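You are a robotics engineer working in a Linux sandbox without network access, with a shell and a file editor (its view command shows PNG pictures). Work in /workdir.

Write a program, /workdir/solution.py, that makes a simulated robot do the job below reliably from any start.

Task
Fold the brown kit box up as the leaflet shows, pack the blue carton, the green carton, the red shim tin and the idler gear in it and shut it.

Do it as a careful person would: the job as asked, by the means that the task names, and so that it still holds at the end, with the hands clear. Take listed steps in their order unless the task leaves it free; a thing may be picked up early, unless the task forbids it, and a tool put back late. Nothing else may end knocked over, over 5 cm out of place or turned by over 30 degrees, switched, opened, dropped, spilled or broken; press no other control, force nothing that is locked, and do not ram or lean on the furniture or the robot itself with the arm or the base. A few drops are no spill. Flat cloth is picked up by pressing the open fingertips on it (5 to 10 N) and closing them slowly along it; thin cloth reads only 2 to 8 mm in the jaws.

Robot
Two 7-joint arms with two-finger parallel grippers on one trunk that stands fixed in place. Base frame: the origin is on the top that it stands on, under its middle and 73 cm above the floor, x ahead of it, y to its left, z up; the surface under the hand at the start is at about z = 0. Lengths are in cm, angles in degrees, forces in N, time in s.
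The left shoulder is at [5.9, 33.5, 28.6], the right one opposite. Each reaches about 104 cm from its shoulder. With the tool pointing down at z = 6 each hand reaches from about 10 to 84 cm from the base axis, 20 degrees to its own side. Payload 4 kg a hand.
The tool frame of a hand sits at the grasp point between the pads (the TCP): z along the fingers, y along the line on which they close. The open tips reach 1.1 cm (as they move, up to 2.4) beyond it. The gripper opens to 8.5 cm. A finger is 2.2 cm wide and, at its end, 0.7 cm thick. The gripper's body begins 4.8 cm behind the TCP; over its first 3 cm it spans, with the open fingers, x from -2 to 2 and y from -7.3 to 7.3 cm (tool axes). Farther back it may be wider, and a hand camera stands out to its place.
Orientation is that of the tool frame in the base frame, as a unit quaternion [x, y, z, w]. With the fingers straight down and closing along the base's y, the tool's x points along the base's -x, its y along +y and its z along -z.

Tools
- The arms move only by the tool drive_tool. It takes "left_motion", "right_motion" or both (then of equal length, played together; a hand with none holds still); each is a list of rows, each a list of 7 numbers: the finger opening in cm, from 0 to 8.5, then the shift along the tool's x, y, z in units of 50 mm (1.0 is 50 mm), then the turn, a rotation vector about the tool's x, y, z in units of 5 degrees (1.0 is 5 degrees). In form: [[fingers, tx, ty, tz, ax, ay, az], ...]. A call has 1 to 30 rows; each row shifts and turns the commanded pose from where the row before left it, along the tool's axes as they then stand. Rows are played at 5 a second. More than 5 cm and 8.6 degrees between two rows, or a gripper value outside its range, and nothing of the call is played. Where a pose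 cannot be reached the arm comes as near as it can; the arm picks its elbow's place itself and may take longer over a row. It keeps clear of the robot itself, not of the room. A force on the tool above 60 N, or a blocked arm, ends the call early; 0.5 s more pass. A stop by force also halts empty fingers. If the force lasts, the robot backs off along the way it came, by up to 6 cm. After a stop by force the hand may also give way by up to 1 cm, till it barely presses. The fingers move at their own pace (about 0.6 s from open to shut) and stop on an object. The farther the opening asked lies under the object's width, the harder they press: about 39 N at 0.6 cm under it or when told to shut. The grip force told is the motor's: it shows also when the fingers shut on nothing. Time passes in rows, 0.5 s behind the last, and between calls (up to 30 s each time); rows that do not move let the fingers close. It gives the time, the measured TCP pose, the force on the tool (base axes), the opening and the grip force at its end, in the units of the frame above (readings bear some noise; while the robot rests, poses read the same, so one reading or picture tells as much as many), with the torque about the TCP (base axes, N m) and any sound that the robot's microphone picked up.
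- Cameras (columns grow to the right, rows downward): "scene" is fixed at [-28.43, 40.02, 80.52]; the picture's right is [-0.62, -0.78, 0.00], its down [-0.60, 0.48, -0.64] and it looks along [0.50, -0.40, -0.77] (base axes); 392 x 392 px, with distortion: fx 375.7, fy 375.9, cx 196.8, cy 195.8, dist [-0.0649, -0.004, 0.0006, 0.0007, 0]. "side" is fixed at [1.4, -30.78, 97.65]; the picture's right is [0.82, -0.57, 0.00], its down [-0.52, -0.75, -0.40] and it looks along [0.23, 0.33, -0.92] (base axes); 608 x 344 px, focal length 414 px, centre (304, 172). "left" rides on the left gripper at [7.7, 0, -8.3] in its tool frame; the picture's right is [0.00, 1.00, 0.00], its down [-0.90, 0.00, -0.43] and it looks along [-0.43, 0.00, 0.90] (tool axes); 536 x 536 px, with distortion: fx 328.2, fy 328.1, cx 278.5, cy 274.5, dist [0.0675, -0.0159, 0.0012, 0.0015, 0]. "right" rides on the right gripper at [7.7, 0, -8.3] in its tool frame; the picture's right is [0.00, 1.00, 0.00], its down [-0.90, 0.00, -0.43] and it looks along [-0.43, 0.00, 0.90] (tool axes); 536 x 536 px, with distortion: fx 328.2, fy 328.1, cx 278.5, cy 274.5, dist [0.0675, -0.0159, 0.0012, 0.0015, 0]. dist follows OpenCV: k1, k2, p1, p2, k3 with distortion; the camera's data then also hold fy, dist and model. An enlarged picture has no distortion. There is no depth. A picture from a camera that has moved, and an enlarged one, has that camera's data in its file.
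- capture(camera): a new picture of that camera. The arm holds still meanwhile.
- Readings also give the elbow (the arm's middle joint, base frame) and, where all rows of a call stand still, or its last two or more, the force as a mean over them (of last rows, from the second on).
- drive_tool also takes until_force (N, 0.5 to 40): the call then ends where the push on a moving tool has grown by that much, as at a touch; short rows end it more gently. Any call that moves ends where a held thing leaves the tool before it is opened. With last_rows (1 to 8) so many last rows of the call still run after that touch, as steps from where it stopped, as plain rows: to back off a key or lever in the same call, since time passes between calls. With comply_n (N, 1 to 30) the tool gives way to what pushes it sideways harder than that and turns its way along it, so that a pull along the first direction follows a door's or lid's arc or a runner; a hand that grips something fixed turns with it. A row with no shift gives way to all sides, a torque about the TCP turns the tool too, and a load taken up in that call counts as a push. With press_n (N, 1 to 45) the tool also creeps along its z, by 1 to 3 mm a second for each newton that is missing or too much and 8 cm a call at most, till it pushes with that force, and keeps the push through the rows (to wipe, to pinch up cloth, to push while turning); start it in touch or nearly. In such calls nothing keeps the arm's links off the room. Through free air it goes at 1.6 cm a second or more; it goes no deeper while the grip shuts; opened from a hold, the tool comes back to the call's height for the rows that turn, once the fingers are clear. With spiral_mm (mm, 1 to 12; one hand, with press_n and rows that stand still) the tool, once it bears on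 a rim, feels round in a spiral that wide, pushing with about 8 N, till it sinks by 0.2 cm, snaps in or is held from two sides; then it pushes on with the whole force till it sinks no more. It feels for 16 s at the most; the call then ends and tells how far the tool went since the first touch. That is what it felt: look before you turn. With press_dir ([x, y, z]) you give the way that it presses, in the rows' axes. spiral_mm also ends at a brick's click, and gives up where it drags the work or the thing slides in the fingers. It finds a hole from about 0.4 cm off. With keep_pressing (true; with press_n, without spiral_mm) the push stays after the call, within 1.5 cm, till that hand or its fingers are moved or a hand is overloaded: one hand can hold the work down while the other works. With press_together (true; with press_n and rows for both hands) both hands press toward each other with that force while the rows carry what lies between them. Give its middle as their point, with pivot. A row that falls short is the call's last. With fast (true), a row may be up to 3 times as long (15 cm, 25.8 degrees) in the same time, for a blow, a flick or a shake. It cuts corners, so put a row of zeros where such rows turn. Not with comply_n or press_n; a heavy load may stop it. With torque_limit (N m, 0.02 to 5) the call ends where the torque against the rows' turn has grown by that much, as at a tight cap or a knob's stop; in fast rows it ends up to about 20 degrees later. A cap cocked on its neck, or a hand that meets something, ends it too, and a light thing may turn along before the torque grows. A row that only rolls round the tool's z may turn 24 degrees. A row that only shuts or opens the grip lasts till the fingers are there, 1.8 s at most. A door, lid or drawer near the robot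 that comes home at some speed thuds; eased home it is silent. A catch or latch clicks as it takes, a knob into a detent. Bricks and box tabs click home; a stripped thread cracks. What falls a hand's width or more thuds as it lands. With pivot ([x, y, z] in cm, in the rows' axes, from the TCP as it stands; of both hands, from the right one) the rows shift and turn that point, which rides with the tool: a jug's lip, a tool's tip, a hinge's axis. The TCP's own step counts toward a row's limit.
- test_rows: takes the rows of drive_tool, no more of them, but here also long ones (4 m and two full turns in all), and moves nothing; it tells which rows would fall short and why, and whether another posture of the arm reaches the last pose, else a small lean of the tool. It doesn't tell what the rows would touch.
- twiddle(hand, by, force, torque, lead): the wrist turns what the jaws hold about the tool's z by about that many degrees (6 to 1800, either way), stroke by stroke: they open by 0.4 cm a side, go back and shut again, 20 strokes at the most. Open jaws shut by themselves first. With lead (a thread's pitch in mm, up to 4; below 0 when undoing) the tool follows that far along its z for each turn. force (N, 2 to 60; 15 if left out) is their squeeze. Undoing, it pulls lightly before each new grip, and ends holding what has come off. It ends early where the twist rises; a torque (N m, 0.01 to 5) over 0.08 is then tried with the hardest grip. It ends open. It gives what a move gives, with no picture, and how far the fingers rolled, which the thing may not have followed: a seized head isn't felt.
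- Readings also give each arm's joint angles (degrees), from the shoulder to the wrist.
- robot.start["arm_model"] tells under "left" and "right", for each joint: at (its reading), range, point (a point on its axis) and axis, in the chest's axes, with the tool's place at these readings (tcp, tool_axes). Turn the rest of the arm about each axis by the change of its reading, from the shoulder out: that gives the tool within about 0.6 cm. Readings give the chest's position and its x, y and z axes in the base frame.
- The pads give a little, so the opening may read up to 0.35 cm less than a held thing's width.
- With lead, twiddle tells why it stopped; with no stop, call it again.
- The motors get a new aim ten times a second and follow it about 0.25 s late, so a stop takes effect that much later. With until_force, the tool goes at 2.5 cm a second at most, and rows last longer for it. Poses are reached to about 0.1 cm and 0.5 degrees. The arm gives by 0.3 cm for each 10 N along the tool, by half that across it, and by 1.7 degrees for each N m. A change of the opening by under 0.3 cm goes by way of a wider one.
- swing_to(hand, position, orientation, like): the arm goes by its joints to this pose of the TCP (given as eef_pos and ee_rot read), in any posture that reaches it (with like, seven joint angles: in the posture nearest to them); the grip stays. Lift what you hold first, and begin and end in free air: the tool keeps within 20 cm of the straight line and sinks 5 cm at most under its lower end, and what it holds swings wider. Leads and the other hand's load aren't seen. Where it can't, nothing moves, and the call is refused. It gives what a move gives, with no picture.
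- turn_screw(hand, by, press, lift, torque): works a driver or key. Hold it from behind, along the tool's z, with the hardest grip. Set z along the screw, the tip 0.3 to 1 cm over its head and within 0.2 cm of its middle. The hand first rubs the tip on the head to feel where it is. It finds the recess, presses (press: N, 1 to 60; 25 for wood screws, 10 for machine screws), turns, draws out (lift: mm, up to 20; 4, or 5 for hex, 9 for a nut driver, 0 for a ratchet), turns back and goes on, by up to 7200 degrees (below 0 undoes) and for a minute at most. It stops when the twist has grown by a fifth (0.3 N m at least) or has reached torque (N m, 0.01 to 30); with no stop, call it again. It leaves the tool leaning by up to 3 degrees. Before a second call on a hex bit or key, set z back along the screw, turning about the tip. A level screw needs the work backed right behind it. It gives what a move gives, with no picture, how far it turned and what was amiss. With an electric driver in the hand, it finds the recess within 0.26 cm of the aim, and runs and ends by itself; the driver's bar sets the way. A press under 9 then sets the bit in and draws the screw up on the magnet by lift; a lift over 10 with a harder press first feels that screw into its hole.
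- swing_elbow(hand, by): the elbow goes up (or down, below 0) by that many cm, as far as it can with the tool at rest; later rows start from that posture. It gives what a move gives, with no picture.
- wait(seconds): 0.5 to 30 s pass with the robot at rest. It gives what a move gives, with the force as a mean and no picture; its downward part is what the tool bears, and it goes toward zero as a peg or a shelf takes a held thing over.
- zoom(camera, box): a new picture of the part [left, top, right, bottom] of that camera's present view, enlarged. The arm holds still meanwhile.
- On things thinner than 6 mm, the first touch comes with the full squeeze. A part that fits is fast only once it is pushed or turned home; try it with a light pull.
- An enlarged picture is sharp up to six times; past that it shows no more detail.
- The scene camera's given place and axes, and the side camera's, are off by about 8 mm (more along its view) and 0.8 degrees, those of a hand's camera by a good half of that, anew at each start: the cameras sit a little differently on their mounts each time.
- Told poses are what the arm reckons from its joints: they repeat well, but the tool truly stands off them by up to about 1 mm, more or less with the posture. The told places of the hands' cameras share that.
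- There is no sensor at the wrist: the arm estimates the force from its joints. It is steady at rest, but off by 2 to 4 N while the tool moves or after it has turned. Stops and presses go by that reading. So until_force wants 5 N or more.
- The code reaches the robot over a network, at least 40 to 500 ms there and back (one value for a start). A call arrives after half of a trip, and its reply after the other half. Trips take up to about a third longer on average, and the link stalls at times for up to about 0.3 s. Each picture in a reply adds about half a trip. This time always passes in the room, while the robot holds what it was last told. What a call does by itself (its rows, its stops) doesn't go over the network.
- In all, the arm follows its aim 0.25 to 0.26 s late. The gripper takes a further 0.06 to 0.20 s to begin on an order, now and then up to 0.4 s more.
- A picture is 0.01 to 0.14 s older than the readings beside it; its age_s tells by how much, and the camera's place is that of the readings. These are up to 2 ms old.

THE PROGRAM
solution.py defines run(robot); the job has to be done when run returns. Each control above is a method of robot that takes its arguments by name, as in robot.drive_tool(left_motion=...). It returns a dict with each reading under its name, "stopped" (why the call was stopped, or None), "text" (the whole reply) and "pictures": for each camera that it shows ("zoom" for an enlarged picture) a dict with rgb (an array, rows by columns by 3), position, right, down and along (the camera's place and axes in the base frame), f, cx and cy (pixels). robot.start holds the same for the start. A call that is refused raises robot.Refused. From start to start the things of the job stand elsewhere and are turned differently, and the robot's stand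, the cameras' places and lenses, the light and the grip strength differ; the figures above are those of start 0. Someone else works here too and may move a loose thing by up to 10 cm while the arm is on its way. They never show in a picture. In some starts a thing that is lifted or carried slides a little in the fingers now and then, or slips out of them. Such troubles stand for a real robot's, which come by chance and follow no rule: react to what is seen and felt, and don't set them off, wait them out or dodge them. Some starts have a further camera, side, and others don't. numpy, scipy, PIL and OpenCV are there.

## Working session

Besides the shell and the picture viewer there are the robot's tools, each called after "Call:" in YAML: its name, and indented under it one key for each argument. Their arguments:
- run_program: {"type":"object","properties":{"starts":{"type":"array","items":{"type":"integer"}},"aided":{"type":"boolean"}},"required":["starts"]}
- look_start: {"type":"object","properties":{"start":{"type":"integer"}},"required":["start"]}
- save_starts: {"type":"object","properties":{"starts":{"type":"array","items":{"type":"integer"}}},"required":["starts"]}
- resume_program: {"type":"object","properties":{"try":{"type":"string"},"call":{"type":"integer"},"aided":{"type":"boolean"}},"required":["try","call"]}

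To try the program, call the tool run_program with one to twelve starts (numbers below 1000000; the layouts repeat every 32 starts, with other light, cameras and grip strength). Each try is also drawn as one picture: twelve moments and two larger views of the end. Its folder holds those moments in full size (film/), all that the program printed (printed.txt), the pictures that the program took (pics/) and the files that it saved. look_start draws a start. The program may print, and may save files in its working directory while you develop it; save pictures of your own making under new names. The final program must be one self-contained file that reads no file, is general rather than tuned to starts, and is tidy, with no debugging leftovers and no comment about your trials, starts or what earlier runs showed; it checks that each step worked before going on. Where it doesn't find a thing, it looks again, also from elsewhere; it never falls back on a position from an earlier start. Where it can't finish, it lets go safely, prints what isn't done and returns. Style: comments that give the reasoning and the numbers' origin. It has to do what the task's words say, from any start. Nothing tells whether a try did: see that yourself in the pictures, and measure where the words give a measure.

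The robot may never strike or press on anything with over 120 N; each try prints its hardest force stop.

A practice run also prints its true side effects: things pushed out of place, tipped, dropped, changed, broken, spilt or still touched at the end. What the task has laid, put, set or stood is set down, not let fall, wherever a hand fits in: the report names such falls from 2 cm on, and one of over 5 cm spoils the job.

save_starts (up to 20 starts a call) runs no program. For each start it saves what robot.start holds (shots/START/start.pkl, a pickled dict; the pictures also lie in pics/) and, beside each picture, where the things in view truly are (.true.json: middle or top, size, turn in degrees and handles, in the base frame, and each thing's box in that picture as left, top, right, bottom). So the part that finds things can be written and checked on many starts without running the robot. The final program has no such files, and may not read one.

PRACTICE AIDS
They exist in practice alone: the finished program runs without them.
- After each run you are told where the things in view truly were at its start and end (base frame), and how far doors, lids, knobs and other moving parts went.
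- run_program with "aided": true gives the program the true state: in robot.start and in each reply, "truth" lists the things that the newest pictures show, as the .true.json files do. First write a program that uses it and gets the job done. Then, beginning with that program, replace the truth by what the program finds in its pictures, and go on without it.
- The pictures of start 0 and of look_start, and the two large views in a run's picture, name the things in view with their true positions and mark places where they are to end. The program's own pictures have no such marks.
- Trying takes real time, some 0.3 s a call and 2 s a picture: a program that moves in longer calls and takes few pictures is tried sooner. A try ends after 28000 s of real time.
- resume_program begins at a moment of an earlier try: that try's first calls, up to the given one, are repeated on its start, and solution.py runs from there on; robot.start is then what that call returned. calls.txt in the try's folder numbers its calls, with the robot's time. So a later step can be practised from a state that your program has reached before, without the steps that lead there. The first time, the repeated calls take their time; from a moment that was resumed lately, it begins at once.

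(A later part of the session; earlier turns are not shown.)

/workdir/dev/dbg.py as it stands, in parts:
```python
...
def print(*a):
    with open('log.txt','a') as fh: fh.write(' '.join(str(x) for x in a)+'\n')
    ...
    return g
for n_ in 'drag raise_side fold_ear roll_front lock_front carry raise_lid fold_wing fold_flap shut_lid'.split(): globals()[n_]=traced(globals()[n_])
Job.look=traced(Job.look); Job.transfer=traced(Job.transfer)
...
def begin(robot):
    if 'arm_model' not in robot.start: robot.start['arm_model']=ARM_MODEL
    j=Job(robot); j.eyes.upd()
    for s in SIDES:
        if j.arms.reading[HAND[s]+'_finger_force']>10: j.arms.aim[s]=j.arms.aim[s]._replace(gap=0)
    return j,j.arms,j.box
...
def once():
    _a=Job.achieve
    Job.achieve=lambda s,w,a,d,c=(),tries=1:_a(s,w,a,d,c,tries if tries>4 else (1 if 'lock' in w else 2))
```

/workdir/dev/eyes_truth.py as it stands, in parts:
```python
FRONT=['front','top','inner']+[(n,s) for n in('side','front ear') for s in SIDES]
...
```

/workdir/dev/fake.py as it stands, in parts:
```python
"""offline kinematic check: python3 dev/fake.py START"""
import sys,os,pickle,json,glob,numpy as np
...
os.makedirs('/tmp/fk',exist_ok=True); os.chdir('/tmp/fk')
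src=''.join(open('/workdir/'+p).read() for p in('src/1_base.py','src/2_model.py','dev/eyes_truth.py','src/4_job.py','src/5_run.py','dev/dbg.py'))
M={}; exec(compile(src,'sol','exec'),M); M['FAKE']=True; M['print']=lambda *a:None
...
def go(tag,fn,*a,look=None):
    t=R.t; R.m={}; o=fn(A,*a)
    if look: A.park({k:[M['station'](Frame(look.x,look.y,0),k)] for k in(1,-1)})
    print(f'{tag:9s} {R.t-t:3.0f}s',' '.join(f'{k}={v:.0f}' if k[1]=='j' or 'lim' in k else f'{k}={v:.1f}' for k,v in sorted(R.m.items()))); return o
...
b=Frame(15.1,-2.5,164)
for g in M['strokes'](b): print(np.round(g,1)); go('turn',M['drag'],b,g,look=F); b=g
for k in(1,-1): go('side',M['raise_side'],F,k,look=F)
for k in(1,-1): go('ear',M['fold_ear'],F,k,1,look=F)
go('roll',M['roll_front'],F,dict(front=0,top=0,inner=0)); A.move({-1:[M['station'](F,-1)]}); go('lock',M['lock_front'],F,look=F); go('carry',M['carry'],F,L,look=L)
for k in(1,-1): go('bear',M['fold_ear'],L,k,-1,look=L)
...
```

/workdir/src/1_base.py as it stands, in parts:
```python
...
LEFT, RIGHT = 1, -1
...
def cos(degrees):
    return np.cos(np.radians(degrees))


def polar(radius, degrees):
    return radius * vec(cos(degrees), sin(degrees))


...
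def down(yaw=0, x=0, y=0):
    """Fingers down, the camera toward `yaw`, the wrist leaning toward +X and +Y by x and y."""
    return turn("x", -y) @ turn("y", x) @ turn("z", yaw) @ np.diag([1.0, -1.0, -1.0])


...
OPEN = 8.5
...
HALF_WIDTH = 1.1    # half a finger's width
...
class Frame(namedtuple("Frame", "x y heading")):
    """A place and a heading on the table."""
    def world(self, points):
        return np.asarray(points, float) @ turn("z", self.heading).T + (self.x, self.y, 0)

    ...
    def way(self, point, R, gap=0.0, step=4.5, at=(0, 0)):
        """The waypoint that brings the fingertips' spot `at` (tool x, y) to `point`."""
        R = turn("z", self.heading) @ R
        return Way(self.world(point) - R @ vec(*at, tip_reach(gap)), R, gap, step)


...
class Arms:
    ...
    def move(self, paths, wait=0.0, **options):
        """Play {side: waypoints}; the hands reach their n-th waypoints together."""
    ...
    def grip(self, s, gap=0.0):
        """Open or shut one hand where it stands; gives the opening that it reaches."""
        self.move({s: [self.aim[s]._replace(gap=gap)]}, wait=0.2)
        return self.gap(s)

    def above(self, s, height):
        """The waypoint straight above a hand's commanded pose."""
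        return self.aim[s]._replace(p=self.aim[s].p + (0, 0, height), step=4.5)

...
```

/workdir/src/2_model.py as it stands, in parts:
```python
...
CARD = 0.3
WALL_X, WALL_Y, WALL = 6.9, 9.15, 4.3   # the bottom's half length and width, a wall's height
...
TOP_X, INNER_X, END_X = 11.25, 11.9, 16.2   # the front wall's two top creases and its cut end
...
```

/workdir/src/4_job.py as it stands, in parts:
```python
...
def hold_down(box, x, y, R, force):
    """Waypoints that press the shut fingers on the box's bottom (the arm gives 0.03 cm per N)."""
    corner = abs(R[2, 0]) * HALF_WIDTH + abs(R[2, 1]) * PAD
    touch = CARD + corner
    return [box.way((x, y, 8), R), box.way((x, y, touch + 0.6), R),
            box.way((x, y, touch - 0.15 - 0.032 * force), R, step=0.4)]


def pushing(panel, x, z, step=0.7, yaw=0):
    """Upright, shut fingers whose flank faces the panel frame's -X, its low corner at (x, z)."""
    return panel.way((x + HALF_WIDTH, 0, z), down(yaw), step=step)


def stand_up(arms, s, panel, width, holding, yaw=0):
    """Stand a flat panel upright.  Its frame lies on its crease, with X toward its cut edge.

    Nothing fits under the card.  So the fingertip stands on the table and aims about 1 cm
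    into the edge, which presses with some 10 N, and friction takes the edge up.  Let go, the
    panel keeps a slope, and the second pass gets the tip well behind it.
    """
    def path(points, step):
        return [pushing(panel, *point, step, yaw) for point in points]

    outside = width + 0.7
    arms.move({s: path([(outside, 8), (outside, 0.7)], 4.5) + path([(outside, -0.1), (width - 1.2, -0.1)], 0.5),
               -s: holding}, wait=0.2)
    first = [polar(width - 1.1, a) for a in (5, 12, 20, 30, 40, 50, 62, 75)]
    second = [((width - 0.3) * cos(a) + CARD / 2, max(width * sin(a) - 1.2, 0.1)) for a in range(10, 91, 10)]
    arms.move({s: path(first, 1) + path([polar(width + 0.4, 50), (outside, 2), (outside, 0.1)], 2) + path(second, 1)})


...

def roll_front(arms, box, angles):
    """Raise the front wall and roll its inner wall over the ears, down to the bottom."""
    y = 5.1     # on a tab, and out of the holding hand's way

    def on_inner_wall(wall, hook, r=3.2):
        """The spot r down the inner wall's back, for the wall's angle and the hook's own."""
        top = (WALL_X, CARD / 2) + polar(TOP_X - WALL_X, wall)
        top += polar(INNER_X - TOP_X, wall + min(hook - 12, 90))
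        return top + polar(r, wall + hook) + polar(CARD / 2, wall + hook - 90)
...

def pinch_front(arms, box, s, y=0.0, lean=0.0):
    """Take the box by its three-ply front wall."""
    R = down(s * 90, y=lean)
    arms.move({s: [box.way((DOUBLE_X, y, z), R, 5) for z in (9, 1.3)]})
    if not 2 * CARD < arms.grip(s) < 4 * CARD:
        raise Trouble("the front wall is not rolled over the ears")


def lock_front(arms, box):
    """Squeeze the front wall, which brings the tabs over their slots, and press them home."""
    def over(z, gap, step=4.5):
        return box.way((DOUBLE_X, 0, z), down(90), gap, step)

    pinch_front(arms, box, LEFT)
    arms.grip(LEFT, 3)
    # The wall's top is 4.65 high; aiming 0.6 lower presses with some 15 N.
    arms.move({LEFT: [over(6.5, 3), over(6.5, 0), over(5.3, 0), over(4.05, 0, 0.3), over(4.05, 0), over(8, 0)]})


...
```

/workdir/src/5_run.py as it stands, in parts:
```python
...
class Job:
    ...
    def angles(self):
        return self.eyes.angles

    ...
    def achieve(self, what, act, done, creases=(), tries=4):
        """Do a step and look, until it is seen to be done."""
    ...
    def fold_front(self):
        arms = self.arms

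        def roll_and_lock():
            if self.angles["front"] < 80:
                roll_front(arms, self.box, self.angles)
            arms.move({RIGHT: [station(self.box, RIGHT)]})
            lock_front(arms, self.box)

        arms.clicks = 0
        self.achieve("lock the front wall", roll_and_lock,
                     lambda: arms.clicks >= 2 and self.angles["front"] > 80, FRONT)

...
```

Call:
run_program:
  starts: [31,0,21]
  aided: true

```text
start 31: the program ran to its end; ended at 145 s after 68 calls; force stops 0; side effects: none; picture: runs/044_start31/film.png
truly, at the start (base frame, cm): brown kit box middle [25.8, 4.0, 0.2], turned 92.0 degrees; blue carton middle [17.8, -17.1, 1.0], turned 82.0 degrees; brown kit box inside top [25.6, 4.0, 0.3], turned 92.0 degrees; green carton middle [8.0, -22.8, 0.9], turned -4.0 degrees; red shim tin middle [28.8, 34.9, 0.9], turned 161.0 degrees; idler gear middle [22.3, 24.4, 0.9], turned -35.0 degrees; brown kit box left front ear middle [35.5, -6.9, 0.2], turned to -0.0 degrees (shut 90.0, open 0.0); brown kit box wall top middle [37.3, 4.5, 0.2], turned to -0.0 degrees (shut 90.0, open 0.0); brown kit box front wall middle [34.9, 4.4, 0.2], turned to -0.0 degrees (shut 90.0, open 0.0); brown kit box inner wall middle [39.8, 4.6, 0.2], turned to -0.0 degrees (shut 90.0, open 0.0); brown kit box left side middle [26.2, -7.3, 0.2], turned to 0.0 degrees (shut 90.0, open 0.0); brown kit box right front ear middle [34.6, 15.7, 0.2], turned to -0.0 degrees (shut 90.0, open 0.0); brown kit box left back ear middle [17.2, -7.6, 0.2], turned to 0.0 degrees (shut 90.0, open 0.0); brown kit box back wall middle [16.7, 3.7, 0.2], turned to -0.0 degrees (shut 90.0, open 0.0); brown kit box right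 side middle [25.4, 15.4, 0.2], turned to 0.0 degrees (shut 90.0, open 0.0); brown kit box right back ear middle [16.4, 15.0, 0.2], turned to 0.0 degrees (shut 90.0, open 0.0)
truly, at the end (base frame, cm): brown kit box middle [22.4, 0.2, 0.2], turned 90.0 degrees; blue carton middle [15.3, -23.9, 1.0], turned 81.0 degrees; brown kit box inside top [22.3, 0.2, 0.3], turned 90.0 degrees; green carton middle [8.0, -22.8, 0.9], turned -4.0 degrees; red shim tin middle [28.8, 34.9, 0.9], turned 161.0 degrees; idler gear middle [22.3, 24.4, 0.9], turned -35.0 degrees; brown kit box right front ear middle [29.1, 6.8, 2.4], turned to 86.4 degrees (shut 90.0, open 0.0); brown kit box left front ear middle [29.2, -6.3, 2.5], turned to 86.8 degrees (shut 90.0, open 0.0); brown kit box left side middle [22.5, -9.1, 2.3], turned to 86.6 degrees (shut 90.0, open 0.0); brown kit box right side middle [22.4, 9.4, 2.3], turned to 87.3 degrees (shut 90.0, open 0.0); brown kit box left back ear middle [13.9, -10.5, 2.2], turned to -34.3 degrees (shut 90.0, open 0.0); brown kit box right back ear middle [13.8, 10.8, 2.2], turned to -36.1 degrees (shut 90.0, open 0.0); brown kit box front wall middle [31.5, 0.2, 0.2], turned to 0.0 degrees (shut 90.0, open 0.0); brown kit box inner wall middle [36.4, 0.3, 0.8], turned to 4.4 degrees (shut 90.0, open 0.0); brown kit box wall top middle [34.0, 0.3, 0.2], turned to 10.0 degrees (shut 90.0, open 0.0); brown kit box back wall middle [13.4, 0.1, 0.2], turned to 0.0 degrees (shut 90.0, open 0.0)
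truly, parts that move: brown kit box left front ear turns from 90 (shut) to 0 (open) degrees: -0 at the start, -70.3 to 159.6 on the way, 86.8 at the end; brown kit box wall top turns from 90 (shut) to 0 (open) degrees: -0 at the start, -0 to 13.1 on the way, 10 at the end; brown kit box front wall turns from 90 (shut) to 0 (open) degrees: -0 at the start, -0.1 to -0 on the way, 0 at the end; brown kit box inner wall turns from 90 (shut) to 0 (open) degrees: -0 at the start, -0 to 6.2 on the way, 4.4 at the end; brown kit box left side turns from 90 (shut) to 0 (open) degrees: 0 at the start, -0.1 to 158.2 on the way, 86.6 at the end; brown kit box right front ear turns from 90 (shut) to 0 (open) degrees: -0 at the start, -72.8 to 158.8 on the way, 86.4 at the end; brown kit box left back ear turns from 90 (shut) to 0 (open) degrees: 0 at the start, -70.2 to 0.1 on the way, -34.3 at the end; brown kit box back wall turns from 90 (shut) to 0 (open) degrees: -0 at the start, -0 to 0.3 on the way, 0 at the end

start 0: the program ran to its end; ended at 264 s after 126 calls; force stops 0; side effects: none; picture: runs/044_start0/film.png
truly, at the start (base frame, cm): brown kit box middle [15.1, -2.5, 0.2], turned -106.0 degrees; blue carton middle [5.7, 23.5, 1.0], turned -67.0 degrees; brown kit box inside top [15.2, -2.5, 0.3], turned -106.0 degrees; green carton middle [17.5, 19.4, 0.9], turned 111.0 degrees; red shim tin middle [20.4, -21.4, 0.9], turned 103.0 degrees; idler gear middle [30.2, -24.5, 0.9], turned -14.0 degrees; leaflet middle [53.7, -2.6, 13.3], turned -88.0 degrees; brown kit box lid flap middle [39.8, -9.6, 0.2], turned to 0.0 degrees (shut 90.0, open 0.0); brown kit box left lid wing middle [35.1, 2.4, 0.2], turned to 0.0 degrees (shut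 90.0, open 0.0); brown kit box right lid wing middle [29.4, -17.4, 0.2], turned to 0.0 degrees (shut 90.0, open 0.0); brown kit box lid middle [32.0, -7.4, 0.2], turned to -0.0 degrees (shut 90.0, open 0.0); brown kit box left back ear middle [26.9, 5.9, 0.2], turned to 0.0 degrees (shut 90.0, open 0.0); brown kit box right back ear middle [20.6, -15.8, 0.2], turned to 0.0 degrees (shut 90.0, open 0.0); brown kit box back wall middle [23.8, -5.0, 0.2], turned to -0.0 degrees (shut 90.0, open 0.0); brown kit box left side middle [18.2, 8.4, 0.2], turned to 0.0 degrees (shut 90.0, open 0.0)
truly, at the end (base frame, cm): brown kit box middle [22.8, 0.5, 0.2], turned 91.0 degrees; blue carton middle [5.7, 23.5, 1.0], turned -67.0 degrees; brown kit box inside top [22.6, 0.5, 0.3], turned 91.0 degrees; green carton middle [29.9, 28.1, 0.9], turned 90.0 degrees; red shim tin middle [22.1, -31.2, 0.9], turned 133.0 degrees; idler gear middle [30.2, -24.5, 0.9], turned -14.0 degrees; brown kit box right front ear middle [29.3, 7.2, 2.4], turned to 87.2 degrees (shut 90.0, open 0.0); brown kit box left front ear middle [29.6, -5.9, 2.4], turned to 87.7 degrees (shut 90.0, open 0.0); brown kit box right side middle [22.6, 9.7, 2.3], turned to 88.2 degrees (shut 90.0, open 0.0); brown kit box left side middle [23.0, -8.7, 2.3], turned to 87.4 degrees (shut 90.0, open 0.0); brown kit box inner wall middle [35.6, 0.8, 2.5], turned to 7.7 degrees (shut 90.0, open 0.0); brown kit box left back ear middle [14.5, -10.4, 2.2], turned to -35.7 degrees (shut 90.0, open 0.0); brown kit box right back ear middle [14.0, 11.0, 2.2], turned to -37.7 degrees (shut 90.0, open 0.0); brown kit box wall top middle [34.2, 0.8, 0.4], turned to 49.5 degrees (shut 90.0, open 0.0); brown kit box front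 wall middle [31.9, 0.7, 0.2], turned to 0.0 degrees (shut 90.0, open 0.0); leaflet middle [53.7, -2.6, 13.3], turned -88.0 degrees
truly, parts that move: brown kit box lid flap turns from 90 (shut) to 0 (open) degrees: 0 at the start, 0 to 0.3 on the way, 0.3 at the end; brown kit box left lid wing turns from 90 (shut) to 0 (open) degrees: 0 at the start, -0.1 to 0.5 on the way, 0 at the end; brown kit box right lid wing turns from 90 (shut) to 0 (open) degrees: 0 at the start, -0.2 to 0.1 on the way, 0.1 at the end; brown kit box lid turns from 90 (shut) to 0 (open) degrees: -0 at the start, -0.1 to 0.1 on the way, -0.1 at the end; brown kit box left back ear turns from 90 (shut) to 0 (open) degrees: 0 at the start, -71.9 to 0.6 on the way, -35.7 at the end; brown kit box right back ear turns from 90 (shut) to 0 (open) degrees: 0 at the start, -74.7 to 0.2 on the way, -37.7 at the end; brown kit box back wall turns from 90 (shut) to 0 (open) degrees: -0 at the start, -0.2 to 0.3 on the way, 0 at the end; brown kit box left side turns from 90 (shut) to 0 (open) degrees: 0 at the start, -0.3 to 158.8 on the way, 87.4 at the end

start 21: the program ran to its end; ended at 147 s after 68 calls; force stops 0; side effects: none; picture: runs/044_start21/film.png
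truly, at the start (base frame, cm): brown kit box middle [18.8, -0.8, 0.2], turned 73.0 degrees; blue carton middle [31.4, -21.3, 1.0], turned -91.0 degrees; brown kit box inside top [18.6, -0.7, 0.3], turned 73.0 degrees; green carton middle [26.8, -28.9, 0.9], turned -34.0 degrees; red shim tin middle [29.7, 21.4, 0.9], turned -155.0 degrees; idler gear middle [22.7, 30.9, 0.9], turned 160.0 degrees; brown kit box right front ear middle [31.0, 7.2, 0.2], turned to -0.0 degrees (shut 90.0, open 0.0); brown kit box inner wall middle [32.2, -5.0, 0.2], turned to 0.0 degrees (shut 90.0, open 0.0); brown kit box left front ear middle [24.3, -14.3, 0.2], turned to -0.0 degrees (shut 90.0, open 0.0); brown kit box wall top middle [29.8, -4.2, 0.2], turned to -0.0 degrees (shut 90.0, open 0.0); brown kit box front wall middle [27.5, -3.5, 0.2], turned to -0.0 degrees (shut 90.0, open 0.0); brown kit box right side middle [22.2, 10.0, 0.2], turned to 0.0 degrees (shut 90.0, open 0.0); brown kit box left side middle [15.4, -11.6, 0.2], turned to 0.0 degrees (shut 90.0, open 0.0)
truly, at the end (base frame, cm): brown kit box middle [22.1, -0.1, 0.2], turned 89.0 degrees; blue carton middle [31.4, -21.3, 1.0], turned -91.0 degrees; brown kit box inside top [21.9, -0.1, 0.3], turned 89.0 degrees; green carton middle [26.8, -28.9, 0.9], turned -34.0 degrees; red shim tin middle [29.7, 21.4, 0.9], turned -155.0 degrees; idler gear middle [22.7, 30.9, 0.9], turned 160.0 degrees; brown kit box left front ear middle [28.7, -6.8, 2.5], turned to 87.2 degrees (shut 90.0, open 0.0); brown kit box right front ear middle [28.9, 6.3, 2.5], turned to 86.3 degrees (shut 90.0, open 0.0); brown kit box left side middle [21.9, -9.4, 2.3], turned to 86.7 degrees (shut 90.0, open 0.0); brown kit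 box right side middle [22.2, 9.1, 2.3], turned to 86.7 degrees (shut 90.0, open 0.0); brown kit box inner wall middle [34.8, -0.3, 2.5], turned to 6.6 degrees (shut 90.0, open 0.0); brown kit box left back ear middle [13.3, -10.7, 2.2], turned to -34.7 degrees (shut 90.0, open 0.0); brown kit box right back ear middle [13.6, 10.6, 2.2], turned to -33.8 degrees (shut 90.0, open 0.0); brown kit box wall top middle [33.5, -0.3, 0.4], turned to 50.4 degrees (shut 90.0, open 0.0); brown kit box front wall middle [31.1, -0.3, 0.2], turned to 0.1 degrees (shut 90.0, open 0.0); brown kit box back wall middle [13.0, 0.0, 0.2], turned to 0.0 degrees (shut 90.0, open 0.0)
truly, parts that move: brown kit box right front ear turns from 90 (shut) to 0 (open) degrees: -0 at the start, -69.3 to 158.6 on the way, 86.3 at the end; brown kit box inner wall turns from 90 (shut) to 0 (open) degrees: 0 at the start, 0 to 20.3 on the way, 6.6 at the end; brown kit box left front ear turns from 90 (shut) to 0 (open) degrees: -0 at the start, -70.8 to 160.3 on the way, 87.2 at the end; brown kit box wall top turns from 90 (shut) to 0 (open) degrees: -0 at the start, -0 to 98.2 on the way, 50.4 at the end; brown kit box front wall turns from 90 (shut) to 0 (open) degrees: -0 at the start, -0 to 8.3 on the way, 0.1 at the end; brown kit box right side turns from 90 (shut) to 0 (open) degrees: 0 at the start, 0 to 157.9 on the way, 86.7 at the end; brown kit box left side turns from 90 (shut) to 0 (open) degrees: 0 at the start, 0 to 158.4 on the way, 86.7 at the end; brown kit box right back ear turns from 90 (shut) to 0 (open) degrees: 0 at the start, -69.3 to 0.1 on the way, -33.8 at the end
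```

```bash
cd /workdir && ./lga 150
```

```text
00:19:27
== 044_start0
#22 t46 transfer [15.1,-2.5,164] 
   NOTE 33 left hand out of reach, approached as far as the arm can: row 3 (row 3: the arm would meet the other arm; short by 2.5 cm and 0.0 degrees)
Trouble while trying to set the red shim tin aside: a pose is out of reach
   NOTE 35 left hand out of reach, approached as far as the arm can: row 1 (row 1: the arm would meet the other arm; short by 4.0 cm and 0.0 degrees)
The left hand could not rise: a pose is out of reach
#40 t75 transfer [15.1,-2.5,164] 
#45 t84 drag [13.8,1.5,164] 
#50 t93 drag [17.4,3.6,137] 
#55 t102 drag [15.2,3.7,137] 
#61 t114 drag [19.2,6.5,92] 
#66 t124 drag [22.3,5.4,55] 
#71 t134 drag [24,3.3,29] 
#76 t144 drag [23,0.4,1] 
#83 t163 raise_side [22.9,0.1,2] s+=88 fe+=-38 be+=-38
#90 t183 raise_side [22.8,0.4,1] s-=87 fe-=-36 be-=-36
#97 t198 fold_ear [22.8,0.4,1] fe+=87
#104 t213 fold_ear [22.8,0.4,1] fe-=88
#105 t219   . l[16.8,5.1,-0]F[3,1,3]g0.0 r[-4.9,0.1,0.5]F[-1,-3,32]g0.0 [22.8,0.4,1] 
#106 t224   . l[12.7,5.1,4]F[1,-1,1]g0.0 [22.8,0.5,1] front=6 top=62 inner=22
#107 t230   . l[11.6,5.1,1.6]F[5,1,0]g0.0 [22.8,0.5,1] front=4 top=96 inner=17
#108 t232   . l[13.6,5.2,3]F[0,0,-2]g0.0 [22.8,0.5,1] top=64 inner=10
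#109 t237   . l[3.3,5.2,5.2]F[-1,-1,-1]g0.0 [22.8,0.5,1] front=-0 top=50 inner=8
#110 t242   . l[6.4,5.2,1.3]F[-2,-1,4]g0.29 [22.8,0.5,1] fe+=90
#111 t244   . r[-4.9,0.1,7.5]F[-2,0,1]g0.0 [22.8,0.5,1] 
#112 t246   . l[6.4,5.1,1.3]F[-0,-1,-1]g3.29 [22.8,0.5,1] fe+=87
#113 t247   . l[6.4,5.2,8.2]F[-2,1,-0]g3.29 [22.8,0.5,1] 
Trouble while trying to lock the front wall: the front wall is not rolled over the ears
#122 t258 roll_front,lock_front [22.8,0.5,1] 
Stopped: could not lock the front wall. Not done: folding the box, packing the parts, shutting the lid.
#126 t264 end [22.8,0.5,1] 
wall 486
== 044_start21
#13 t28 drag [21.7,-0.6,-4] 
#18 t36 drag [22.4,-0.2,-1] 
#25 t54 raise_side [22.3,-0.5,0] s+=86 fe+=-34 be+=-34
#32 t72 raise_side [22.1,-0.2,-1] s-=86 fe-=-35 be-=-35
#39 t86 fold_ear [22.1,-0.2,-1] fe+=86
#46 t100 fold_ear [22.1,-0.2,-1] fe-=87
#47 t106   . l[16.8,5.1,0.1]F[10,1,2]g0.0 r[-4.9,0,0.5]F[1,-5,34]g0.0 [22.1,-0.2,-1] 
#48 t111   . l[12.6,5.1,4.3]F[8,3,5]g0.0 [22.1,-0.2,-1] front=6 top=65 inner=20
#49 t116   . l[11.5,5,1.9]F[11,2,3]g0.0 [22.1,-0.2,-1] front=8 top=98 inner=15
#50 t118   . l[13.4,5,3.3]F[4,2,1]g0.0 [22.1,-0.2,-1] front=5 top=67 inner=9
#51 t123   . l[3.3,5,5.5]F[4,2,1]g0.0 [22.1,-0.2,-1] front=0 top=50 inner=7
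#52 t128   . l[6.4,5,1.6]F[6,2,8]g0.32 [22.1,-0.2,-1] fe+=90
#53 t130   . r[-4.9,-0,7.4]F[1,-2,1]g0.0 [22.1,-0.2,-1] 
#54 t131   . l[6.4,5,1.6]F[3,2,2]g3.29 [22.1,-0.1,-1] fe+=86
#55 t132   . l[6.2,5,8.5]F[3,1,3]g3.29 [22.1,-0.1,-1] 
Trouble while trying to lock the front wall: the front wall is not rolled over the ears
#64 t143 roll_front,lock_front [22.1,-0.1,-1] 
Stopped: could not lock the front wall. Not done: folding the box, packing the parts, shutting the lid.
#68 t147 end [22.1,-0.1,-1] 
wall 293
== 044_start31
#13 t27 drag [23.1,0.6,0] 
#18 t35 drag [22.6,0.1,0] 
#25 t53 raise_side [22.6,-0.3,2] s+=87 fe+=-36 be+=-36
#32 t70 raise_side [22.5,0.1,0] s-=86 fe-=-34 be-=-34
#39 t84 fold_ear [22.5,0.1,0] fe+=86
#46 t98 fold_ear [22.5,0.1,0] fe-=87
#47 t104   . l[16.8,5.2,-0]F[5,4,-1]g0.0 r[-5,-0,0.5]F[1,-4,33]g0.0 [22.5,0.1,0] 
#48 t109   . l[12.6,5.2,4]F[-1,3,-3]g0.0 [22.5,0.1,0] top=13 inner=6
#49 t114   . l[11.3,5.1,1.6]F[0,2,-2]g0.0 [22.5,0.1,0] top=10 inner=4
#50 t116   . l[13.5,5.2,3.2]F[-2,3,-2]g0.0 [22.5,0.1,0] 
#51 t121   . l[3.4,5.2,5.4]F[-1,2,-2]g0.0 [22.5,0.2,0] 
#52 t126   . l[6.5,5.2,1.5]F[-1,3,3]g0.28 [22.5,0.2,0] fe+=90
#53 t127   . r[-5,-0.1,7.5]F[2,1,0]g0.0 [22.5,0.2,0] 
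#54 t129   . l[6.5,5.2,1.5]F[-1,3,-2]g3.29 [22.4,0.2,0] fe+=86
#55 t130   . l[6.4,5.2,8.4]F[-2,3,-2]g3.29 [22.4,0.2,0] 
Trouble while trying to lock the front wall: the front wall is not rolled over the ears
#64 t141 roll_front,lock_front [22.4,0.2,0] 
Stopped: could not lock the front wall. Not done: folding the box, packing the parts, shutting the lid.
#68 t144 end [22.4,0.2,0] 
wall 272
```

```bash
cd /workdir && python3 - <<'EOF'
s=open('src/4_job.py').read()
s=s.replace('''def pushing(panel, x, z, step=0.7, yaw=0):
    """Upright, shut fingers whose flank faces the panel frame's -X, its low corner at (x, z)."""
    return panel.way((x + HALF_WIDTH, 0, z), down(yaw), step=step)''','''def pushing(panel, x, z, step=0.7):
    """Upright, shut fingers whose narrow side faces the panel frame's -X, its low corner at (x, z)."""
    return panel.way((x + HALF_WIDTH, 0, z), down(), step=step)''')
s=s.replace("def stand_up(arms, s, panel, width, holding, yaw=0):","def stand_up(arms, s, panel, width, holding):").replace("*point, step, yaw)","*point, step)")
a=s.index('def roll_front'); b=s.index('def pinch_front')
s=s[:a]+'''def hold_rear(box):
    return hold_down(box, -5, 0, down(-90, x=-14, y=-14), 35)


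def raise_front(arms, box):
    """Crease the top of the front wall, and raise the wall against the ears."""
    top, foot = (Frame(*box.world((x, 0, 0))[:2], box.heading) for x in (TOP_X, WALL_X))
    stand_up(arms, LEFT, top, END_X - TOP_X, hold_rear(box))
    # Pushed low down, the first of the two top creases takes the whole bend.  Well
    # creased, it will later spring the tabs into their slots instead of out of them.
    arms.move({LEFT: [pushing(top, 0.7, 3), pushing(top, 0.6, 2)]
               + [pushing(top, *(polar(1.9, a) + (0, CARD / 2)), 0.35) for a in (90, 110, 130, 150)]}, wait=1)
    # The fold is now a thick edge, which friction takes up like a cut one.
    arms.move({LEFT: [pushing(top, 1, 1.5), pushing(top, 1, 0), pushing(top, -0.7, 0, 0.5), pushing(top, -0.7, 0)]
               + [pushing(foot, *polar(3.6, a)) for a in (10, 25, 40, 55, 70, 85, 95)]}, wait=1)
    arms.move({LEFT: [pushing(foot, 4, 3.6, 1.5), pushing(foot, 5, 10, 4.5)],
               RIGHT: [arms.aim[RIGHT], arms.above(RIGHT, 8)]})


def roll_front(arms, box):
    """Roll the inner wall over the ears and down, between the fingers of one hand.

    The outer finger keeps the front wall upright.  The hand leans outward at first, so that
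    the inner finger passes over the inner wall's end.
    """
    y = 5.1     # over a tab, and out of the holding hand's way
    face = WALL_X + CARD / 2

    def outside(x, z, gap, lean=42, step=1):
        return box.way((x, y, z), down(90, x=lean), gap, step, at=(0, gap / 2))

    def astride(hook, lean=0, slack=0):
        spot = (WALL_X, CARD / 2 + TOP_X - WALL_X) + polar(INNER_X - TOP_X, min(78 + hook, 180))
        x, z = spot + polar(3.2, 90 + hook) + polar(CARD / 2, hook)
        gap = max(face + slack - x, 0) / cos(lean)
        return box.way((x, y, z), down(90, x=lean), gap, 0.5, at=(0, -gap / 2))

    arms.move({LEFT: [outside(14, 10, 8, step=4.5), outside(13, 5, 8, step=4.5), outside(11, 2.3, 8, step=2)],
               RIGHT: hold_rear(box)})
    arms.move({LEFT: [outside(9, 2.5, 8), outside(8, 3.2, 8), outside(face - 0.2, 3.4, 8),
                      outside(face - 0.2, 3.4, 5), outside(face - 0.2, 3.4, 5)]})
    arms.move({LEFT: [astride(70, 35, -0.2), astride(90, 19, -0.2), astride(110)]})
    arms.move({LEFT: [astride(130), astride(150)]})
    # From about 150 degrees the tabs scrape on the bottom, and it takes the hand's whole squeeze.
    arms.move({LEFT: [astride(165, 0, -0.5), astride(183, 0, -1)]}, wait=1)
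    arms.move({RIGHT: [arms.above(RIGHT, 8)]})
    arms.grip(LEFT, min(arms.gap(LEFT) + 3, OPEN))
    arms.move({LEFT: [arms.above(LEFT, 7)]})


'''+s[b:]
s=s.replace("over(4.05, 0, 0.3), over(4.05, 0)","over(3.6, 0, 0.3), over(3.6, 0)").replace("aiming 0.6 lower presses with some 15 N","aiming 1 cm lower presses with some 30 N")
open('src/4_job.py','w').write(s)
s=open('src/5_run.py').read()
s=s.replace('roll_front(arms, self.box, self.angles)','roll_front(arms, self.box)')
s=s.replace('''        arms.clicks = 0
''','''        self.achieve("raise the front wall", lambda: raise_front(arms, self.box),
                     lambda: self.angles["front"] > 30, FRONT)
        arms.clicks = 0
''')
open('src/5_run.py','w').write(s)
s=open('dev/dbg.py').read()
s=s.replace('fold_ear roll_front','fold_ear raise_front roll_front')
open('dev/dbg.py','w').write(s)
s=open('dev/fake.py').read()
s=s.replace("go('roll',M['roll_front'],F,dict(front=0,top=0,inner=0))","go('front',M['raise_front'],F,look=F); go('roll',M['roll_front'],F)").replace("print(np.round(g,1)); ","")
open('dev/fake.py','w').write(s)
EOF
python3 dev/fake.py > /tmp/o.txt 2>&1; cut -c1-150 /tmp/o.txt | grep -E 'front|roll|Err'
cat > dev/x.py <<'EOF'
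VERBOSE={"roll_front","raise_front","lock_front"}
once()
def experiment(robot):
    j,arms,box=begin(robot); j.fold_front()
EOF
./mk truth dev/x.py
```

```text
front      26s hh=4.6 ld=39.1 leaf=0.6 lj2=11 lj6=30 llim=57 pole=2.0 rd=25.4 rj2=7 rj6=-15 rlim=-1 swing=1.0
roll       15s hh=4.2 ld=36.1 leaf=4.9 lj2=16 lj6=25 llim=26 pole=2.0 rd=25.4 rj2=7 rj6=-15 rlim=2
```

Call:
resume_program:
  try: "044_start21"
  call: 46
  aided: true

```text
start 21: the program ran to its end; ended at 184 s after 36 calls; force stops 0; side effects: none; picture: runs/045_start21/film.png
truly, at the start (base frame, cm): brown kit box middle [18.8, -0.8, 0.2], turned 73.0 degrees; blue carton middle [31.4, -21.3, 1.0], turned -91.0 degrees; brown kit box inside top [18.6, -0.7, 0.3], turned 73.0 degrees; green carton middle [26.8, -28.9, 0.9], turned -34.0 degrees; red shim tin middle [29.7, 21.4, 0.9], turned -155.0 degrees; idler gear middle [22.7, 30.9, 0.9], turned 160.0 degrees; brown kit box right front ear middle [31.0, 7.2, 0.2], turned to -0.0 degrees (shut 90.0, open 0.0); brown kit box inner wall middle [32.2, -5.0, 0.2], turned to 0.0 degrees (shut 90.0, open 0.0); brown kit box left front ear middle [24.3, -14.3, 0.2], turned to -0.0 degrees (shut 90.0, open 0.0); brown kit box wall top middle [29.8, -4.2, 0.2], turned to -0.0 degrees (shut 90.0, open 0.0); brown kit box front wall middle [27.5, -3.5, 0.2], turned to -0.0 degrees (shut 90.0, open 0.0); brown kit box right side middle [22.2, 10.0, 0.2], turned to 0.0 degrees (shut 90.0, open 0.0); brown kit box left side middle [15.4, -11.6, 0.2], turned to 0.0 degrees (shut 90.0, open 0.0)
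truly, at the end (base frame, cm): brown kit box middle [18.9, 0.1, 0.2], turned 89.0 degrees; blue carton middle [31.4, -21.3, 1.0], turned -91.0 degrees; brown kit box inside top [18.7, 0.1, 0.3], turned 89.0 degrees; green carton middle [26.8, -28.9, 0.9], turned -34.0 degrees; red shim tin middle [29.7, 21.4, 0.9], turned -155.0 degrees; idler gear middle [22.7, 30.9, 0.9], turned 160.0 degrees; brown kit box right front ear middle [25.9, 6.6, 2.5], turned to 82.7 degrees (shut 90.0, open 0.0); brown kit box left front ear middle [25.4, -6.6, 2.5], turned to 86.9 degrees (shut 90.0, open 0.0); brown kit box inner wall middle [28.0, -0.1, 5.3], turned to 23.8 degrees (shut 90.0, open 0.0); brown kit box right side middle [19.0, 9.4, 2.3], turned to 86.7 degrees (shut 90.0, open 0.0); brown kit box left side middle [18.7, -9.1, 2.3], turned to 86.7 degrees (shut 90.0, open 0.0); brown kit box wall top middle [29.1, -0.1, 3.1], turned to 59.9 degrees (shut 90.0, open 0.0); brown kit box front wall middle [27.5, 0.0, 1.5], turned to 37.6 degrees (shut 90.0, open 0.0); brown kit box right back ear middle [10.5, 10.9, 2.2], turned to -33.8 degrees (shut 90.0, open 0.0); brown kit box left back ear middle [10.1, -10.4, 2.2], turned to -34.6 degrees (shut 90.0, open 0.0); brown kit box back wall middle [9.8, 0.3, 0.2], turned to -0.0 degrees (shut 90.0, open 0.0)
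truly, parts that move: brown kit box right front ear turns from 90 (shut) to 0 (open) degrees: -0 at the start, -69.3 to 158.6 on the way, 82.7 at the end; brown kit box inner wall turns from 90 (shut) to 0 (open) degrees: 0 at the start, 0 to 62.7 on the way, 23.8 at the end; brown kit box left front ear turns from 90 (shut) to 0 (open) degrees: -0 at the start, -70.8 to 160.3 on the way, 86.9 at the end; brown kit box wall top turns from 90 (shut) to 0 (open) degrees: -0 at the start, -0 to 134 on the way, 59.9 at the end; brown kit box front wall turns from 90 (shut) to 0 (open) degrees: -0 at the start, -0.1 to 90.8 on the way, 37.6 at the end; brown kit box right side turns from 90 (shut) to 0 (open) degrees: 0 at the start, 0 to 157.9 on the way, 86.7 at the end; brown kit box left side turns from 90 (shut) to 0 (open) degrees: 0 at the start, 0 to 158.4 on the way, 86.7 at the end; brown kit box right back ear turns from 90 (shut) to 0 (open) degrees: 0 at the start, -69.3 to 0.1 on the way, -33.8 at the end
```

```bash
cd /workdir && ./lga 170
```

```text
00:25:30
== 045_start21
#1 t106   . l[17,0,0.1]F[19,1,3]g0.0 r[-5.1,0,0.5]F[-1,-5,32]g0.0 [22.1,-0.2,-1] s+=87 fe+=86 be+=-34 s-=87 fe-=87 be-=-35
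#2 t111   . l[12.7,-0,3.9]F[10,3,6]g0.0 [22,-0.2,-1] front=9 top=62 inner=16
#3 t115   . l[11.1,-0.1,1.4]F[13,3,7]g0.0 [22,-0.2,-1] front=-0 top=130 inner=12
#4 t121   . l[7.7,0,3.6]F[6,1,5]g0.0 [22,-0.2,-1] front=4 top=126
#5 t123   . l[13,-0,10]F[6,3,2]g0.0 r[-5,-0.1,7.4]F[1,-2,-0]g0.0 [21.8,-0.2,-1] top=71 inner=6
#8 t126 raise_front [21.8,-0.2,-1] 
#9 t131   . l[16.1,-0.1,-0.1]F[5,2,3]g0.0 r[-5,-0,0.5]F[0,-6,34]g0.0 [21.8,-0.2,-1] 
#10 t136   . l[12.5,-0,3.8]F[6,1,4]g0.0 [21.8,-0.2,-1] top=80
#11 t140   . l[11.1,-0,1.3]F[12,3,8]g0.0 [21.8,-0.2,-1] front=-0 top=134 inner=9
#12 t147   . l[8,-0.1,3.7]F[12,1,4]g0.0 [21.8,-0.2,-1] front=91 top=71 inner=6 fe+=96 fe-=95
#13 t149   . l[13,-0.1,10]F[6,2,4]g0.0 r[-5,-0.1,7.4]F[2,-0,2]g0.0 [21.8,-0.2,-1] front=46 fe+=86 fe-=87
#16 t151 raise_front [21.8,-0.2,-1] 
#17 t156   . l[7.3,5.1,4.2]F[4,1,2]g8.04 r[-5,-0,0.5]F[-1,-6,32]g0.0 [21.8,-0.2,-1] 
#18 t158   . l[4.9,5.1,4.9]F[8,2,4]g5.07 [21.7,-0.1,-1] front=85 fe+=89 fe-=89
#19 t160   . l[5.1,5.1,3.4]F[4,1,4]g3.84 [21.7,-0.1,-1] front=87 top=98 inner=12 s+=90 s-=90
   STOP 20 stopped in row 4 (left hand): the held thing left the tool; the commanded pose is now the measured one
#20 t162   . l[5.6,5,2]F[1,1,5]g2.64 [21.7,-0.1,-1] inner=47
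#21 t162   . l[5.7,5,1.9]F[-0,0,7]g2.56 [21.7,-0.1,-1] 
#22 t165   . l[6,5.1,1.8]F[-3,0,14]g1.96 [21.8,-0.1,-1] top=96 inner=62
#23 t166   . r[-5.1,-0.1,8.6]F[1,-1,0]g0.0 [21.9,-0.1,-1] 
#24 t168   . l[6.1,5,1.9]F[3,1,4]g4.92 [22.2,-0.1,-1] top=92 inner=38
#25 t169   . l[6.3,5.1,8.3]F[4,0,2]g4.92 [22.3,0,-1] front=50 top=76 inner=33 s+=87 fe+=86 s-=87 fe-=87
#27 t173   . l[6.6,0.1,0.9]F[5,2,2]g4.92 [19.5,0.1,-1] front=29 fe+=83
#28 t175   . l[6.8,0,1.5]F[5,4,16]g1.6 [18.8,0.1,-1] front=32 top=63 inner=16
Trouble while trying to lock the front wall: the front wall is not rolled over the ears
#36 t184 roll_front,lock_front [18.9,0.1,-1] front=38 top=60 inner=24
Traceback (most recent call last):
  File "solution.py", line 1009, in run
    try: (globals().get('experiment') or _run)(robot)
         ~~~~~~~~~~~~~~~~~~~~~~~~~~~~~~~~~~~~~^^^^^^^
  File "solution.py", line 1036, in experiment
    j,arms,box=begin(robot); j.fold_front()
                             ~~~~~~~~~~~~^^
  File "solution.py", line 889, in fold_front
    self.achieve("lock the front wall", roll_and_lock,
    ~~~~~~~~~~~~^^^^^^^^^^^^^^^^^^^^^^^^^^^^^^^^^^^^^^
  File "solution.py", line 1032, in <lambda>
    Job.achieve=lambda s,w,a,d,c=(),tries=1:_a(s,w,a,d,c,tries if tries>4 else (1 if 'lock' in w else 2))
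                                            ~~^^^^^^^^^^^^^^^^^^^^^^^^^^^^^^^^^^^^^^^^^^^^^^^^^^^^^^^^^^^
  File "solution.py", line 751, in achieve
    raise GiveUp(f"could not {what}")
<run_path>.GiveUp: could not lock the front wall

#36 t184 end [18.9,0.1,-1] 
wall 283
```

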